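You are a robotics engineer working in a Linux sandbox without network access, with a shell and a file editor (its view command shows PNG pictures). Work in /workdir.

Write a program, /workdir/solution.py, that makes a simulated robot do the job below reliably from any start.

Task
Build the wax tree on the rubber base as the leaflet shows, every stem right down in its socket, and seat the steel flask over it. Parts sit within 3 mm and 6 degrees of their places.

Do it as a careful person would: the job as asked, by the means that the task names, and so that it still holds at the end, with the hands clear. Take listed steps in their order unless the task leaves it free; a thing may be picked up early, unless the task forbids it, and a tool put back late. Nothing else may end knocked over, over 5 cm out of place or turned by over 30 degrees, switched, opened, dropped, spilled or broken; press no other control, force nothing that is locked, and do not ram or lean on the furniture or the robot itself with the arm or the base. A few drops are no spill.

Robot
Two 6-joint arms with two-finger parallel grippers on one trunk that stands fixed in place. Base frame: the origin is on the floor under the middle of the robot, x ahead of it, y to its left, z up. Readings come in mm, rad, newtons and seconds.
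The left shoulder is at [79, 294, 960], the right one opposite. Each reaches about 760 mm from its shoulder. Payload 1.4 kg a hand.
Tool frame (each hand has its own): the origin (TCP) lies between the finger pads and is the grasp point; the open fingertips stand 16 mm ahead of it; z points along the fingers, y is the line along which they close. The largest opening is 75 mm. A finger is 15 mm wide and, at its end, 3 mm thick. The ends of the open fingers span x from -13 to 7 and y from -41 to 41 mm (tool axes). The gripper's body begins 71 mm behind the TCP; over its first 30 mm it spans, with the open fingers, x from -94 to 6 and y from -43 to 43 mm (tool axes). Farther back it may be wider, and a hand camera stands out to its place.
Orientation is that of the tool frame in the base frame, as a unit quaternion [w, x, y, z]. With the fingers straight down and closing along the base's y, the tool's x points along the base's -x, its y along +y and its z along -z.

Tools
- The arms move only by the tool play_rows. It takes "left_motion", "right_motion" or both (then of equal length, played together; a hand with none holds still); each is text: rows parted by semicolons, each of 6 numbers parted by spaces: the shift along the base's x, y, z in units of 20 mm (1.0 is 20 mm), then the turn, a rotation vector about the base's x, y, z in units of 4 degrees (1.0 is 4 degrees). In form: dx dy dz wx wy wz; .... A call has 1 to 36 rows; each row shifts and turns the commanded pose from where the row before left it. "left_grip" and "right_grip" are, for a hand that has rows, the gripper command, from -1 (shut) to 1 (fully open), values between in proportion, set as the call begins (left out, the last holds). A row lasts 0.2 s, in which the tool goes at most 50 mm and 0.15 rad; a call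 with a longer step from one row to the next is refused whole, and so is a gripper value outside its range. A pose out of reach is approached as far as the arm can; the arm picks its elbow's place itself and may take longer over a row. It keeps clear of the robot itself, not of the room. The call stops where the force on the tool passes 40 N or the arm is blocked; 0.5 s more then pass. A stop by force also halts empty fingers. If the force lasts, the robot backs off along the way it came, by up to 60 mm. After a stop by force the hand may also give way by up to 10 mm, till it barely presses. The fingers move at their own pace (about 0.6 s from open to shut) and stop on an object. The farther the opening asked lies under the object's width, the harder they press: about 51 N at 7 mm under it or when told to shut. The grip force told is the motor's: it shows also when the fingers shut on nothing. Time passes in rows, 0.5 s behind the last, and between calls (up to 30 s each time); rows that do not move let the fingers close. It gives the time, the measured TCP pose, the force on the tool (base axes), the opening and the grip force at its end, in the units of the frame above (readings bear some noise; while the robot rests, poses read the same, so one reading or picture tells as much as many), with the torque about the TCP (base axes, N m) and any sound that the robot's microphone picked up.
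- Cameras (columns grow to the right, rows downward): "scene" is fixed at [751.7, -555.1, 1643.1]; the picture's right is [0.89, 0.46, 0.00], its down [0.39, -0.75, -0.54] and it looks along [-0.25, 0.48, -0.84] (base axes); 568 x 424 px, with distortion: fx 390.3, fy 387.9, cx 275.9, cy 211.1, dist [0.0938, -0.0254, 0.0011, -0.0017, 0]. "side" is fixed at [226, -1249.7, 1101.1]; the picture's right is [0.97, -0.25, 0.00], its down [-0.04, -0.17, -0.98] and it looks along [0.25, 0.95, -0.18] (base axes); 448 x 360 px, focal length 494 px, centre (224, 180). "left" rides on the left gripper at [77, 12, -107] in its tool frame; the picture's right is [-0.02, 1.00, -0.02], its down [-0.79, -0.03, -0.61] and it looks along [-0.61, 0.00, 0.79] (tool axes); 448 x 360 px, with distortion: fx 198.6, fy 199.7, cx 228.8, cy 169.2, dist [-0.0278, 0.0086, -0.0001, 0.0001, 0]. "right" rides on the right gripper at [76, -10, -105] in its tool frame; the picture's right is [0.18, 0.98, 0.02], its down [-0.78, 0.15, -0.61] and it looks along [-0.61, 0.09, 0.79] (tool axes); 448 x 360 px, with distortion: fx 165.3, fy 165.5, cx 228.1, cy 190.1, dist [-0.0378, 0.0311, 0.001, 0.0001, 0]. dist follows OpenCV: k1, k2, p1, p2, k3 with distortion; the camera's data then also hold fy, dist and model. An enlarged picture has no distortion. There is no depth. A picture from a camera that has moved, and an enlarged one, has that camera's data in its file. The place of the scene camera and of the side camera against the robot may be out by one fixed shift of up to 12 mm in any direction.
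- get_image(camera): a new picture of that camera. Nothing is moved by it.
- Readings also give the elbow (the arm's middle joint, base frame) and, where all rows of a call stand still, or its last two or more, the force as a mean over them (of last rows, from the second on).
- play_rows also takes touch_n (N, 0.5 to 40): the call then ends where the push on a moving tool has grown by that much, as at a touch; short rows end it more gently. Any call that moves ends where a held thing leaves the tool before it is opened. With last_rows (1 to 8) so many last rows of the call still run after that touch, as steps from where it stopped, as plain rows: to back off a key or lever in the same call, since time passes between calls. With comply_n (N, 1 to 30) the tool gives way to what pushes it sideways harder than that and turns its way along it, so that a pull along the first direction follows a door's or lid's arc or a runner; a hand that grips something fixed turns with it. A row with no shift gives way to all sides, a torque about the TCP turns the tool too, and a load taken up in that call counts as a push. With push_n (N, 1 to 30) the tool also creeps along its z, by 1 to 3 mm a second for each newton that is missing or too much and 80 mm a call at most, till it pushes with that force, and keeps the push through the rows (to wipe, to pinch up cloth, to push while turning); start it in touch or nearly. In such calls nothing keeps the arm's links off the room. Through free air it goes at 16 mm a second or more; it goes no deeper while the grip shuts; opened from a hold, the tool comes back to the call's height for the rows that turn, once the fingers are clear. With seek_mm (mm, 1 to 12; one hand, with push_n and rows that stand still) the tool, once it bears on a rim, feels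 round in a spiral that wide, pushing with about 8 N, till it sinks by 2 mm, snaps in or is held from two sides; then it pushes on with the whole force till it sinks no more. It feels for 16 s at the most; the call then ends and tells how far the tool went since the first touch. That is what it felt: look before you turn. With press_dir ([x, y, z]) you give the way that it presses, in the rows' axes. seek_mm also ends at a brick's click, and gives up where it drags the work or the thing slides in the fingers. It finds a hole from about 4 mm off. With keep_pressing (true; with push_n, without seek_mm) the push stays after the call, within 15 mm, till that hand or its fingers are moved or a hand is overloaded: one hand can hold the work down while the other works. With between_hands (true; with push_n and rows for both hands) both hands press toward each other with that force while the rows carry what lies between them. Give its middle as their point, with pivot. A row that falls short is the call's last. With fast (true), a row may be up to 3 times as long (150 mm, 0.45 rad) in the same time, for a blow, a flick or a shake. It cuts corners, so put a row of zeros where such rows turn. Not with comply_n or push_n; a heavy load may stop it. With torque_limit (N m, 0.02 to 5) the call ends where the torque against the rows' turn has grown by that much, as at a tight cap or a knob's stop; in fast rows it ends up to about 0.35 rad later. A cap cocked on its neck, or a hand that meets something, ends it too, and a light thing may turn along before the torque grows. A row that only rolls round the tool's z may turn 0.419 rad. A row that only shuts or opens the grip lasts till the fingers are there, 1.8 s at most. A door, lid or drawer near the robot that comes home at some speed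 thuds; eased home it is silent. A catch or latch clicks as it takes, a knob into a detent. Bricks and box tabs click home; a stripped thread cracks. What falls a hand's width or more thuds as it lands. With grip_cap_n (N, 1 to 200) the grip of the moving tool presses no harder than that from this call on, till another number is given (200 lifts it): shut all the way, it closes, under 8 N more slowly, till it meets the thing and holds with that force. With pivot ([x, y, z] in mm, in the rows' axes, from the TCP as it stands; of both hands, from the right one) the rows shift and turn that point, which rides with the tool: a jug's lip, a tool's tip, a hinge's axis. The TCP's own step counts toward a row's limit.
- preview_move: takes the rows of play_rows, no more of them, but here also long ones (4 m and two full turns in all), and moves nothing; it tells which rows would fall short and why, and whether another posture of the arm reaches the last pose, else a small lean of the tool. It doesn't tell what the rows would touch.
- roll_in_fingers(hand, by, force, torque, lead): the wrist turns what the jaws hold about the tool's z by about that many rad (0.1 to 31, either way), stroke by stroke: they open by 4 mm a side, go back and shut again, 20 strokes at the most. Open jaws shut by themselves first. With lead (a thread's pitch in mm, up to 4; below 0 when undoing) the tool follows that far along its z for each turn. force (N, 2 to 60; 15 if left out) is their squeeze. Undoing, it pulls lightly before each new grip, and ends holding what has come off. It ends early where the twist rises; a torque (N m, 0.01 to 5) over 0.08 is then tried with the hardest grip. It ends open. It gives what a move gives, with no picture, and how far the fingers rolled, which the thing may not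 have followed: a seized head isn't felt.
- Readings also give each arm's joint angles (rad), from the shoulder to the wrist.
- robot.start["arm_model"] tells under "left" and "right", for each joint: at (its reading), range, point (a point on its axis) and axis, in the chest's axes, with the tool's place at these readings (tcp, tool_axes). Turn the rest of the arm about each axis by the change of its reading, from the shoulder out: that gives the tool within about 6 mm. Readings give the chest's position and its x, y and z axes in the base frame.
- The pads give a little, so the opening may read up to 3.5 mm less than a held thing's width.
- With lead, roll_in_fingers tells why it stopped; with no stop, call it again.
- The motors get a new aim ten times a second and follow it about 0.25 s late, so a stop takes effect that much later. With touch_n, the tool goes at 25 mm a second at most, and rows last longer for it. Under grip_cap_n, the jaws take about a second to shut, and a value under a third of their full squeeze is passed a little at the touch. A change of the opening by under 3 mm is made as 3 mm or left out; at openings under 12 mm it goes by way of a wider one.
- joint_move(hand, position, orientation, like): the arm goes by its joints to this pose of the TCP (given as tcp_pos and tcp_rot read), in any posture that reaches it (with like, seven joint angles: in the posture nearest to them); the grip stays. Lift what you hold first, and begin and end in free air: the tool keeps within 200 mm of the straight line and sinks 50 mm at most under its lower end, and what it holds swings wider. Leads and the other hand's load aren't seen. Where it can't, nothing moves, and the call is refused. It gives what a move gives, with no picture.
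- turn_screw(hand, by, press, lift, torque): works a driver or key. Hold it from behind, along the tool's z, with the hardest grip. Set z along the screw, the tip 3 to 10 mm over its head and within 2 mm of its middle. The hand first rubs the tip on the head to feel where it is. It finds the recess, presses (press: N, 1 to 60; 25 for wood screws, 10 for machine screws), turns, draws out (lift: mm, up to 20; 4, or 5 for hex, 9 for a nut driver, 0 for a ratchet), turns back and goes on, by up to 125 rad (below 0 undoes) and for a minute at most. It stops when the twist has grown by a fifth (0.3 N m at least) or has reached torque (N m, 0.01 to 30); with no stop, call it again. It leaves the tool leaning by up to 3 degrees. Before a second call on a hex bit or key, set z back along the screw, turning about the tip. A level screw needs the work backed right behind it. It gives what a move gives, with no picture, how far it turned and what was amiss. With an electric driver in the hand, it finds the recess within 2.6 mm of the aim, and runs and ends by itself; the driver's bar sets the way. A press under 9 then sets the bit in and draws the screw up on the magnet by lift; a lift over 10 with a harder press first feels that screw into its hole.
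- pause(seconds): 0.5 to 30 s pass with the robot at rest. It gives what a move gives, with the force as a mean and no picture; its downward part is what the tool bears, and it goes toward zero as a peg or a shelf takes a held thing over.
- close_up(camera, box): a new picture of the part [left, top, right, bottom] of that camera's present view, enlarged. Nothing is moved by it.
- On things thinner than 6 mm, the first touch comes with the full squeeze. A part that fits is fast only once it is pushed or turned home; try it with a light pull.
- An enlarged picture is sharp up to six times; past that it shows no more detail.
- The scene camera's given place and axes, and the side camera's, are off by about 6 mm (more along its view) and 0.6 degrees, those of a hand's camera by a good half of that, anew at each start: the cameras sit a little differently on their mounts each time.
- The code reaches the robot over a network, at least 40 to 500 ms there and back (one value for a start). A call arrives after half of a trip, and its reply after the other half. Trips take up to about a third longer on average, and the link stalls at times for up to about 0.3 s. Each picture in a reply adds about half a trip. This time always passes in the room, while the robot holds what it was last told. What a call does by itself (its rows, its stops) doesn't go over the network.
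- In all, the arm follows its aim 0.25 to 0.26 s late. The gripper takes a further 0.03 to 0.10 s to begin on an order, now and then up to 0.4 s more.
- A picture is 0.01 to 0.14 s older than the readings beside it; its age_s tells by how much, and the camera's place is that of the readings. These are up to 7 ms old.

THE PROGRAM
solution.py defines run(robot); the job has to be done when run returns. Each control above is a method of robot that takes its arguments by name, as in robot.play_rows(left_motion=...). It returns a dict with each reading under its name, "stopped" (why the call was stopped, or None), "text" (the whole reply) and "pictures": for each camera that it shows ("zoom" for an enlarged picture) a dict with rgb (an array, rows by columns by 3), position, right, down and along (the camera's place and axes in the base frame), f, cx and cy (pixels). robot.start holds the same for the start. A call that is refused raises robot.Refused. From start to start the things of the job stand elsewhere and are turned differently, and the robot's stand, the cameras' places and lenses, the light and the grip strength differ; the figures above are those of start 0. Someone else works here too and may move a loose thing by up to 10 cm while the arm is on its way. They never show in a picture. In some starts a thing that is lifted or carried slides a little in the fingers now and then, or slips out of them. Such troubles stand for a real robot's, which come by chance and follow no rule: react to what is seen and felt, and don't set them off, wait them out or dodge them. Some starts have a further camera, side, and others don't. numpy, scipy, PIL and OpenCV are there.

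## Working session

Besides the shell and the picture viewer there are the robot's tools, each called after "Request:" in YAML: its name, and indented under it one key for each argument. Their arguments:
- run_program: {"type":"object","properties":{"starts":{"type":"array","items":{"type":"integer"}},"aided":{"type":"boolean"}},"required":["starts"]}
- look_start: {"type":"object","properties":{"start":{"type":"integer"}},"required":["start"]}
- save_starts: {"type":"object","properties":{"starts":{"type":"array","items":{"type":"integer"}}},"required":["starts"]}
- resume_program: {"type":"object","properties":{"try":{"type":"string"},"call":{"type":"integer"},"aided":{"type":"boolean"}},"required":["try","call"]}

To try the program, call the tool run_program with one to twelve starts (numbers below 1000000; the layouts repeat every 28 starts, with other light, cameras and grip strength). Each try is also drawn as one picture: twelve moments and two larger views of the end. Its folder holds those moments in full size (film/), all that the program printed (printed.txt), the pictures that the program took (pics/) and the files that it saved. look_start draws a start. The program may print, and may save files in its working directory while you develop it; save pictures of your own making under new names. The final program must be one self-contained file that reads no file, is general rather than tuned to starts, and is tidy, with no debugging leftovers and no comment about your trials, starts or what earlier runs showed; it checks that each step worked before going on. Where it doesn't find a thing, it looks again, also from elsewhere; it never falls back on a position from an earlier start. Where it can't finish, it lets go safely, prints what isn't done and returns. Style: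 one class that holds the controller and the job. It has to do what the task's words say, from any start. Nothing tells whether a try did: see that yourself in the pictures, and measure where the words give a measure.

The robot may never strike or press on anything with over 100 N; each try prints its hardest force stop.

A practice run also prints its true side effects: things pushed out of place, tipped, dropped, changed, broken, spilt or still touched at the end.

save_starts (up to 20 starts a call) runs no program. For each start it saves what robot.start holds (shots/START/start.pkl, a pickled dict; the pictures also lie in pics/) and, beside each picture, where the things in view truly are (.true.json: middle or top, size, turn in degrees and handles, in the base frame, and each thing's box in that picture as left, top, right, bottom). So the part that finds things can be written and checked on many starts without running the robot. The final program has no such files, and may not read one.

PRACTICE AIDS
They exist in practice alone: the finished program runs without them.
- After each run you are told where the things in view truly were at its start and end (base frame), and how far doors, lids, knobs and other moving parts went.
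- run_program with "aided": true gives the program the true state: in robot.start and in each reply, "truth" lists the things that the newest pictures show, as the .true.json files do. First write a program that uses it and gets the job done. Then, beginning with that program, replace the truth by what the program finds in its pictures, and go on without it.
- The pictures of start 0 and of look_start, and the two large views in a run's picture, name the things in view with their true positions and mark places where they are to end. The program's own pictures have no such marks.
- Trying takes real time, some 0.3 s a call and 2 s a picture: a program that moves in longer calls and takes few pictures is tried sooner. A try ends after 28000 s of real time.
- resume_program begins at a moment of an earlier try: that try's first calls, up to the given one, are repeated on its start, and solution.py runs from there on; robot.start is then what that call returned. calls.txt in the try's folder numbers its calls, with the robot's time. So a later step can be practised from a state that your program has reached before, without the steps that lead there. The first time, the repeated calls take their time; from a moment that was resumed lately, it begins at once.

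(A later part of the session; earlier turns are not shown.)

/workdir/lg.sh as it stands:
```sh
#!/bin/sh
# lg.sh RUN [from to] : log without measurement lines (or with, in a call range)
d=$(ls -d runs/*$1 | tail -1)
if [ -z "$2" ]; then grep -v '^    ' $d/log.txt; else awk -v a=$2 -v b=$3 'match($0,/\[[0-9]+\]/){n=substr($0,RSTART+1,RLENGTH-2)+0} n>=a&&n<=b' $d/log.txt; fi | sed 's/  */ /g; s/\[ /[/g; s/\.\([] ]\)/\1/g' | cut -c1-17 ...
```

Request:
run_program:
  starts: [8,13]
  aided: true

```text
start 8: the program ran to its end; ended at 299 s after 232 calls; force stops 0; side effects: none; picture: runs/021_start8/film.png
truly, at the start (base frame, mm): rubber sprue base middle [401.0, -113.0, 753.0], turned -24.0 degrees; square wax sprue middle [441.0, -312.0, 811.0], turned 134.0 degrees; wax sprue hub middle [496.0, -392.0, 759.0], turned -97.0 degrees; signet ring pattern middle [348.0, 31.0, 746.0], turned 113.0 degrees; signet ring pattern middle [471.0, 276.0, 746.0], turned -98.0 degrees; signet ring pattern middle [314.0, 192.0, 746.0], turned 40.0 degrees; signet ring pattern middle [613.0, 218.0, 746.0], turned -82.0 degrees; wax sprue hub middle [286.0, -228.0, 759.0], turned -90.0 degrees; wide band pattern middle [514.0, 164.0, 767.0], turned -140.0 degrees; wide band pattern middle [552.0, 28.0, 767.0], turned 26.0 degrees; wide band pattern middle [505.0, 77.0, 767.0], turned 130.0 degrees; wide band pattern middle [561.0, 115.0, 767.0], turned 10.0 degrees; wax sprue hub middle [545.0, -89.0, 759.0], turned 45.0 degrees; solitaire pattern middle [566.0, 159.0, 767.0], turned -66.0 degrees; solitaire pattern middle [501.0, 33.0, 767.0], turned 74.0 degrees; solitaire pattern middle [557.0, 71.0, 767.0], turned 96.0 degrees
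truly, at the end (base frame, mm): rubber sprue base middle [403.0, -114.0, 753.0], turned -24.0 degrees; square wax sprue middle [403.0, -114.0, 809.0], turned 156.0 degrees; wax sprue hub middle [496.0, -392.0, 759.0], turned -97.0 degrees; signet ring pattern middle [348.0, 31.0, 746.0], turned 113.0 degrees; signet ring pattern middle [471.0, 276.0, 746.0], turned -98.0 degrees; signet ring pattern middle [314.0, 192.0, 746.0], turned 40.0 degrees; signet ring pattern middle [613.0, 218.0, 746.0], turned -82.0 degrees; wax sprue hub middle [286.0, -228.0, 759.0], turned -90.0 degrees; wide band pattern middle [373.0, -95.0, 759.0], turned 178.0 degrees; wide band pattern middle [552.0, 29.0, 767.0], turned 26.0 degrees; wide band pattern middle [505.0, 78.0, 767.0], turned 130.0 degrees; wide band pattern middle [561.0, 116.0, 767.0], turned 10.0 degrees; wax sprue hub middle [403.0, -114.0, 781.0], turned 66.0 degrees; solitaire pattern middle [565.0, 160.0, 767.0], turned -65.0 degrees; solitaire pattern middle [500.0, 34.0, 767.0], turned 74.0 degrees; solitaire pattern middle [557.0, 72.0, 767.0], turned 96.0 degrees
bench 740.3996709671151 missing [] yaw [ -0.03  -0.04 -24.72]
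RuntimeError: the wide band or the hub is not where it was
calls 232 time 334 wait 303

start 13: the program ran to its end; ended at 337 s after 295 calls; force stops 0; side effects: none; picture: runs/021_start13/film.png
truly, at the start (base frame, mm): rubber sprue base middle [335.0, -91.0, 753.0], turned -17.0 degrees; square wax sprue middle [504.0, -250.0, 810.0], turned 169.0 degrees; wax sprue hub middle [319.0, -245.0, 759.0], turned -127.0 degrees; signet ring pattern middle [324.0, 232.0, 745.0], turned -134.0 degrees; signet ring pattern middle [337.0, 38.0, 745.0], turned -139.0 degrees; signet ring pattern middle [492.0, -97.0, 745.0], turned -31.0 degrees; signet ring pattern middle [329.0, 105.0, 745.0], turned -48.0 degrees; wax sprue hub middle [476.0, -176.0, 759.0], turned 88.0 degrees; wide band pattern middle [542.0, 92.0, 766.0], turned 59.0 degrees; wide band pattern middle [485.0, 131.0, 766.0], turned 176.0 degrees; wide band pattern middle [490.0, 87.0, 766.0], turned -87.0 degrees; wide band pattern middle [546.0, 49.0, 766.0], turned 140.0 degrees; wax sprue hub middle [243.0, -239.0, 759.0], turned -107.0 degrees; solitaire pattern middle [495.0, 43.0, 767.0], turned 145.0 degrees; solitaire pattern middle [537.0, 136.0, 767.0], turned 16.0 degrees; solitaire pattern middle [481.0, 174.0, 767.0], turned 135.0 degrees
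truly, at the end (base frame, mm): rubber sprue base middle [335.0, -91.0, 753.0], turned -17.0 degrees; square wax sprue middle [335.0, -91.0, 808.0], turned -108.0 degrees; wax sprue hub middle [319.0, -245.0, 759.0], turned -127.0 degrees; signet ring pattern middle [324.0, 232.0, 745.0], turned -134.0 degrees; signet ring pattern middle [337.0, 38.0, 745.0], turned -139.0 degrees; signet ring pattern middle [492.0, -97.0, 745.0], turned -31.0 degrees; signet ring pattern middle [329.0, 105.0, 745.0], turned -48.0 degrees; wax sprue hub middle [335.0, -91.0, 781.0], turned 71.0 degrees; wide band pattern middle [542.0, 93.0, 766.0], turned 58.0 degrees; wide band pattern middle [328.0, -112.0, 784.0], turned 71.0 degrees; wide band pattern middle [490.0, 87.0, 766.0], turned -87.0 degrees; wide band pattern middle [546.0, 49.0, 766.0], turned 140.0 degrees; wax sprue hub middle [243.0, -239.0, 759.0], turned -107.0 degrees; solitaire pattern middle [365.0, -110.0, 756.0], turned -164.0 degrees; solitaire pattern middle [537.0, 136.0, 767.0], turned 16.0 degrees; solitaire pattern middle [534.0, 179.0, 767.0], turned -172.0 degrees
bench 740.4782015117252 missing ['wide band'] yaw [-0.03  0.   73.51]
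RuntimeError: the solitaire or the hub is not where it was
calls 295 time 433 wait 393
```

```bash
cd /workdir && ./lg.sh 021_start8 | sed -n '/CARRY sig/,$p' | cut -c1-110; ./lg.sh 021_start13 | sed -n '/CARRY sig/,$p' | cut -c1-110
```

```text
(no output)
```

```bash
cd /workdir && ls && wc -l src/* dev/*.py
```

```text
__pycache__
data
dev
lg.sh
mk.sh
pics
runs
shots
solution.py
src
start0
v
   151 src/a_geom.py
   103 src/b_kinds.py
   233 src/c_vision.py
   228 src/d_arm.py
   129 src/e_belief.py
   187 src/f_look.py
   129 src/g_move.py
   209 src/h_hand.py
    22 dev/a1.py
    25 dev/a2.py
    15 dev/crop.py
    71 dev/debug.py
    32 dev/e1.py
    30 dev/e2.py
    28 dev/e3.py
    44 dev/e4.py
    21 dev/e5.py
    31 dev/e6.py
     6 dev/ed.py
    30 dev/ffit.py
    14 dev/film.py
    10 dev/flfit.py
    25 dev/g1.py
    12 dev/g2.py
    12 dev/g3.py
    17 dev/g4.py
    43 dev/gfit.py
    14 dev/kerr.py
    45 dev/kin.py
    16 dev/lib.py
    15 dev/mont.py
    35 dev/rfit.py
    27 dev/shapes_p.py
    25 dev/stats.py
    15 dev/t1.py
    24 dev/t2.py
     7 dev/t3.py
     5 dev/x1.py
    27 dev/x2.py
    34 dev/x3.py
    18 dev/x4.py
    12 dev/xs.py
  2176 total
```

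```bash
cd /workdir && cat src/a_geom.py src/b_kinds.py
```

```text
import contextlib
import functools
import itertools
import types

import cv2
import numpy as np
from scipy.linalg import block_diag
from scipy.spatial import KDTree
from scipy.spatial.transform import Rotation

DEG = np.pi / 180
X, Y, Z = np.eye(3)
Record = type("Record", (types.SimpleNamespace,), {"__eq__": object.__eq__, "__hash__": object.__hash__})


# ---------------------------------------------------------------- rigid motions

def unit(v):
    return v / np.maximum(np.linalg.norm(v, axis=-1, keepdims=True), 1e-12)


def skew(v):
    return np.array([[0, -v[2], v[1]], [v[2], 0, -v[0]], [-v[1], v[0], 0]])


def pose(R=np.eye(3), p=(0, 0, 0)):
    T = np.eye(4)
    T[:3, :3], T[:3, 3] = R, p
    return T


def shift(p):
    return pose(p=p)


def turn(w):
    """The pose that turns by a rotation vector."""
    return pose(cv2.Rodrigues(np.array(w, float))[0])


def rotvec(T):
    return Rotation.from_matrix(T[..., :3, :3]).as_rotvec()


def inverse(T):
    return np.linalg.inv(T)


def apply(T, points):
    """Points moved by one pose, or by each of several poses."""
    return np.asarray(points) @ np.swapaxes(T[..., :3, :3], -1, -2) + (T[:3, 3] if T.ndim == 2 else T[:, None, :3, 3])


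def nudge(T, twist):
    """T moved by a small shift and turn that are given in its own axes."""
    return T @ shift(twist[:3]) @ turn(twist[3:])


def difference(A, B):
    """The nudge that takes A to B."""
    T = inverse(A) @ B
    return np.r_[T[:3, 3], rotvec(T)]


def adjoint(T):
    R = T[:3, :3]
    return np.block([[R, skew(T[:3, 3]) @ R], [np.zeros((3, 3)), R]])


def between(A, B, share):
    """The pose that lies this share of the straight way from A to B."""
    R = turn(share * rotvec(B @ inverse(A)))[:3, :3] @ A[:3, :3]
    return pose(R, A[:3, 3] + share * (B[:3, 3] - A[:3, 3]))


def gap(A, B):
    """Distance (mm) and angle (rad) between two poses."""
    return np.linalg.norm(A[:3, 3] - B[:3, 3]), np.linalg.norm(rotvec(A @ inverse(B)))


def spread(mm, degrees, T=np.eye(4)):
    """Covariance of a pose T from its standard deviations along and about the axes that T is given in."""
    root = np.kron(np.eye(2), T[:3, :3].T) * np.r_[np.ones(3) * mm, np.ones(3) * degrees * DEG]
    return root @ root.T


# ---------------------------------------------------------------- shapes

def loft(loops, hollow=False):
    """Closed surface through loops of points: capped, or joined end to end if hollow."""
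    loops = np.asarray(loops, float)
    k, n = loops.shape[:2]
    faces = []
    for a, i in itertools.product(range(k if hollow else k - 1), range(n)):
        b, j = (a + 1) % k, (i + 1) % n
        faces += [(a * n + i, a * n + j, b * n + j), (a * n + i, b * n + j, b * n + i)]
    if not hollow:
        last = (k - 1) * n
        for i in range(1, n - 1):
            faces += [(0, i + 1, i), (last, last + i, last + i + 1)]
    points, faces = loops.reshape(-1, 3), np.array(faces)
    return points, faces if np.linalg.det(points[faces]).sum() > 0 else faces[:, ::-1]


def lathe(profile, sides, T=np.eye(4), hollow=False, oval=1.0):
    """A (radius, height) profile turned about z. With 4 sides the radius is half a square's width."""
    angle = (np.arange(sides) + 0.5) * 2 * np.pi / sides
    circle = np.c_[np.cos(angle), oval * np.sin(angle), 0 * angle] / np.cos(np.pi / sides) ** (1 if sides == 4 else 0.5)
    return loft([apply(T, r * circle + z * Z) for r, z in profile], hollow)


def cuboid(low, high):
    corners = [(low[0], low[1]), (high[0], low[1]), (high[0], high[1]), (low[0], high[1])]
    return loft([[(x, y, z) for x, y in corners] for z in (low[2], high[2])])


def mesh(*solids):
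    """Joins solids and lists each edge with its two faces."""
    starts = np.cumsum([0] + [len(points) for points, _ in solids])
    points = np.vstack([points for points, _ in solids])
    faces = np.vstack([faces + start for (_, faces), start in zip(solids, starts)])
    corners = points[faces]
    normals = unit(np.cross(corners[:, 1] - corners[:, 0], corners[:, 2] - corners[:, 0]))
    owner = {(f[i], f[(i + 1) % 3]): k for k, f in enumerate(faces.tolist()) for i in range(3)}
    edges = np.array([(a, b, k, owner[b, a]) for (a, b), k in owner.items() if a < b])
    bend = np.sum(normals[edges[:, 2]] * normals[edges[:, 3]], axis=1)
    edges, bend = edges[bend < 0.99999], bend[bend < 0.99999]
    middle = (points.min(0) + points.max(0)) / 2
    return Record(points=points, faces=faces, normals=normals, edges=edges, sharp=bend < np.cos(38 * DEG),
                  middle=middle, radius=np.linalg.norm(points - middle, axis=1).max())



@functools.lru_cache
def studs(shape, spacing):
    """Points spread evenly over a shape's surface."""
    points = [shape.points]
    for corners in shape.points[shape.faces]:
        n = int(np.ptp(corners, axis=0).max() / spacing * 1.5) + 1
        points.append(np.array([(i, j, n - i - j) for i in range(n + 1) for j in range(n + 1 - i)]) @ corners / n)
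    points = np.vstack(points)
    points = points[np.argsort(-np.linalg.norm(points - shape.middle, axis=1))]
    tree, keep = KDTree(points), np.ones(len(points), bool)
    for i, point in enumerate(points):
        if keep[i]:
            keep[tree.query_ball_point(point, 0.8 * spacing)] = False
            keep[i] = True
    return points[keep]


# ---------------------------------------------------------------- the parts (mm)

SOCKETS = [turn(k * 90 * DEG * Z) @ shift([15.11, 0, 13.64]) @ turn(35 * DEG * Y) for k in range(4)]
SOCKET_DEPTH = 8.0
HUB_HEIGHT = 34.0
BASE_HEIGHT = 22.0
SPRUE_LENGTH = 121.0
SPRUE_DEPTH = 16.0
RACK_HEIGHT = 17.0


def pinches(places, width, spots, cost=0.0, rough=False):
    """Grips that close along the y of each place, coming from all round it.

    spots lists where on the pads (x, z) the place may lie, and at what cost. A rough grip
    is good for fetching a thing but not for fitting it.
    """
    return [(place @ turn(angle * DEG * Y) @ turn(flip * Z) @ shift([-x, 0, -z]), width, cost + extra, rough)
            for place in places for angle in range(0, 360, 10) for flip in (0, np.pi) for x, z, extra in spots]


def rest(T=np.eye(4), holder=0.0, wobble=0.3):
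    """A way to lie on the bench, or to stand in a holder of some height, leaning by some degrees."""
    return Record(T=T, holder=holder, wobble=wobble, doubt=spread((15, 15, 1.5 if holder else 0.3), (wobble, wobble, 12), T))


def define(name, colour, solids, grips, rests, spacing, folds, squeeze, catch, length=0.0):
    """A kind of part, with the ways to grip it and the ways in which it may lie on the bench.

    folds is its symmetry about z and squeeze the grip (N) that suits it. Its tip lies by length under
    its origin, and finds its way into a seat from as far off as catch.
    """
    shape = mesh(*solids)
    for way in rests:
        hidden = np.array([-np.inf, -np.inf, way.holder - way.T[2, 3] if way.holder else -np.inf])
        way.seen = Record(colour=colour, shape=mesh(*[(np.maximum(points, hidden + 0.01 * points * Z), faces) for points, faces in solids]))
    T, width, cost, rough = map(np.array, zip(*grips))
    return Record(name=name, colour=colour, shape=shape, studs=studs(shape, spacing), rests=rests, squeeze=squeeze, catch=catch, tip=-length * Z,
                  twins=np.array([turn(2 * np.pi * k / folds * Z) for k in range(folds)]),
                  grips=Record(T=T, width=width, cost=cost, rough=rough))


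def define_ring(name, colour, radius, width, rounding, head=(), head_width=0.0):
    """A ring pattern: its middle is the origin, its stem points down z, and y goes through its hole."""
    length = radius + 13
    corners = [(radius - rounding, 1), (8.65 + rounding, 1), (8.65 + rounding, -1), (radius - rounding, -1)]
    profile = [(r + rounding * np.cos(angle), side * (width / 2 - rounding) + rounding * np.sin(angle))
               for k, (r, side) in enumerate(corners) for angle in (k + np.arange(4) / 3) * 90 * DEG]
    solids = [lathe(profile, 32, turn(90 * DEG * X), hollow=True), *head,
              lathe([(1.17, -length), (1.47, 0.3 - length), (1.47, 1 - radius)], 12)]
    tips = [(-1.5, 12.5, 0.2), (1.5, 13, 0.2), (4.5, 13.3, 0.4), (0, 9, 0)]
    grips = (pinches([pose()], max(width, head_width), [(0, 11, 0), (0, 15, 0.3), (3, 18, 0.8), (-3, 18, 0.8), (3, 21, 1.5)])
             + pinches([turn(a * DEG * Y) for a in (-24, -12, 0, 12, 24)], 2 * radius, tips, 1.0))
    lean = max(head_width - width, 0) / 4 / radius
    rests = [rest(shift((width / 2 + radius * lean) * Z) @ turn((90 * DEG - lean) * X), wobble=1.5),
             rest(shift((length + 7) * Z), RACK_HEIGHT, 2)]
    return define(name, colour, solids, grips, rests, spacing=3, folds=2, squeeze=20, catch=1.0, length=length)


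SIGNET = define_ring("signet ring", "green", 11.45, 6.1, 0.9, head_width=10.8, head=[
    lathe([(6.45, 10.27), (6.95, 10.77), (6.95, 12.95), (6.45, 13.45)], 20, oval=0.777)])
BAND = define_ring("wide band", "blue", 10.93, 7.9, 0.7)
SOLITAIRE = define_ring("solitaire", "purple", 10.35, 3.95, 0.6, head_width=6.7, head=[
    lathe([(2.95, 10.3), (3.35, 10.7), (3.35, 11.9)], 12),
    *[lathe([(0.65, 11.4), (0.65, 14.6)], 6, turn(k * 60 * DEG * Z) @ shift(2.6 * X)) for k in range(6)]])
HUB = define("hub", "red",
             [lathe([(8.05, 0), (8.05, HUB_HEIGHT), (6.0, HUB_HEIGHT), (5.15, 33.15), (5.15, 0)], 4, hollow=True),
              *[lathe([(3.57, -11), (3.57, 0), (2.45, 0), (1.6, -0.85), (1.6, -8)], 16, T) for T in SOCKETS]],
             pinches([shift(28 * Z), shift(28 * Z) @ turn(90 * DEG * Z)], 16.1, [(1, 9, 0)]), [rest()],
             spacing=3.5, folds=4, squeeze=8, catch=1.3)
SPRUE = define("sprue", "red", [lathe([(4.15, 0), (4.95, 0.8), (4.95, SPRUE_LENGTH - 1.45), (3.5, SPRUE_LENGTH)], 4)],
               [grip for z, cost in ((70, 0), (90, 0.3), (110, 0.8))
                for grip in pinches([shift(z * Z), shift(z * Z) @ turn(90 * DEG * Z)], 9.9, [(-2, 3, 0)], cost)],
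               [rest(shift(8 * Z), 28, 1)], spacing=5, folds=4, squeeze=20, catch=0.9)
BASE = define("base", "black",
              [lathe([(56, 0.8), (56, 20), (53, 20), (50.5, 17.3), (50.5, 6.2), (22, 6.2), (13, BASE_HEIGHT)], 64),
               lathe([(5.05, BASE_HEIGHT - 1), (5.05, BASE_HEIGHT + 0.02)], 4)],
              pinches([turn(a * DEG * Z) @ shift([0, 53.2, 16.5]) for a in range(0, 360, 15)], 5.5, [(1, 9, 0)]), [rest()],
              spacing=7, folds=4, squeeze=200, catch=5)
FLASK = define("flask", "steel", [lathe([(50, 0), (50, 150), (48, 150), (48, 0)], 64, hollow=True)],
               pinches([turn(a * DEG * Z) @ shift([0, 49, 140]) for a in range(0, 360, 15)], 4, [(-1, 5, 0)]), [rest()],
               spacing=10, folds=24, squeeze=200, catch=2)
TIERS = (SIGNET, BAND, SOLITAIRE)
PARTS = (BASE, FLASK, SPRUE) + 3 * (HUB,) + 4 * TIERS

FINGER = np.array([(-71, -94, 26), (-66, -94.7, 26), (-52, -58.3, 25.5), (-25, -34.8, 13.7), (-10.2, -22.7, 7.7),
                   (14, -4.5, 3.2), (16, -2, 2.7)])  # at each z: the least x and the thickness


@functools.lru_cache
def fingers(width):
    """The two fingers at an opening, in the tool's frame."""
    hollows = (4.8, 4.8, 2.5, 1.3, 0, 0, 0)
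    return mesh(*[loft([[(x, side * (width / 2 + y), z) for x, y in ((7, inner), (7, outer), (least, outer), (least, inner))]
                        for (z, least, outer), inner in zip(FINGER, hollows)]) for side in (1, -1)])


@functools.lru_cache
def holder(height):
    """The wood round a part that stands in a holder."""
    return mesh(cuboid((-21, -21, 0), (21, 21, height)))
```

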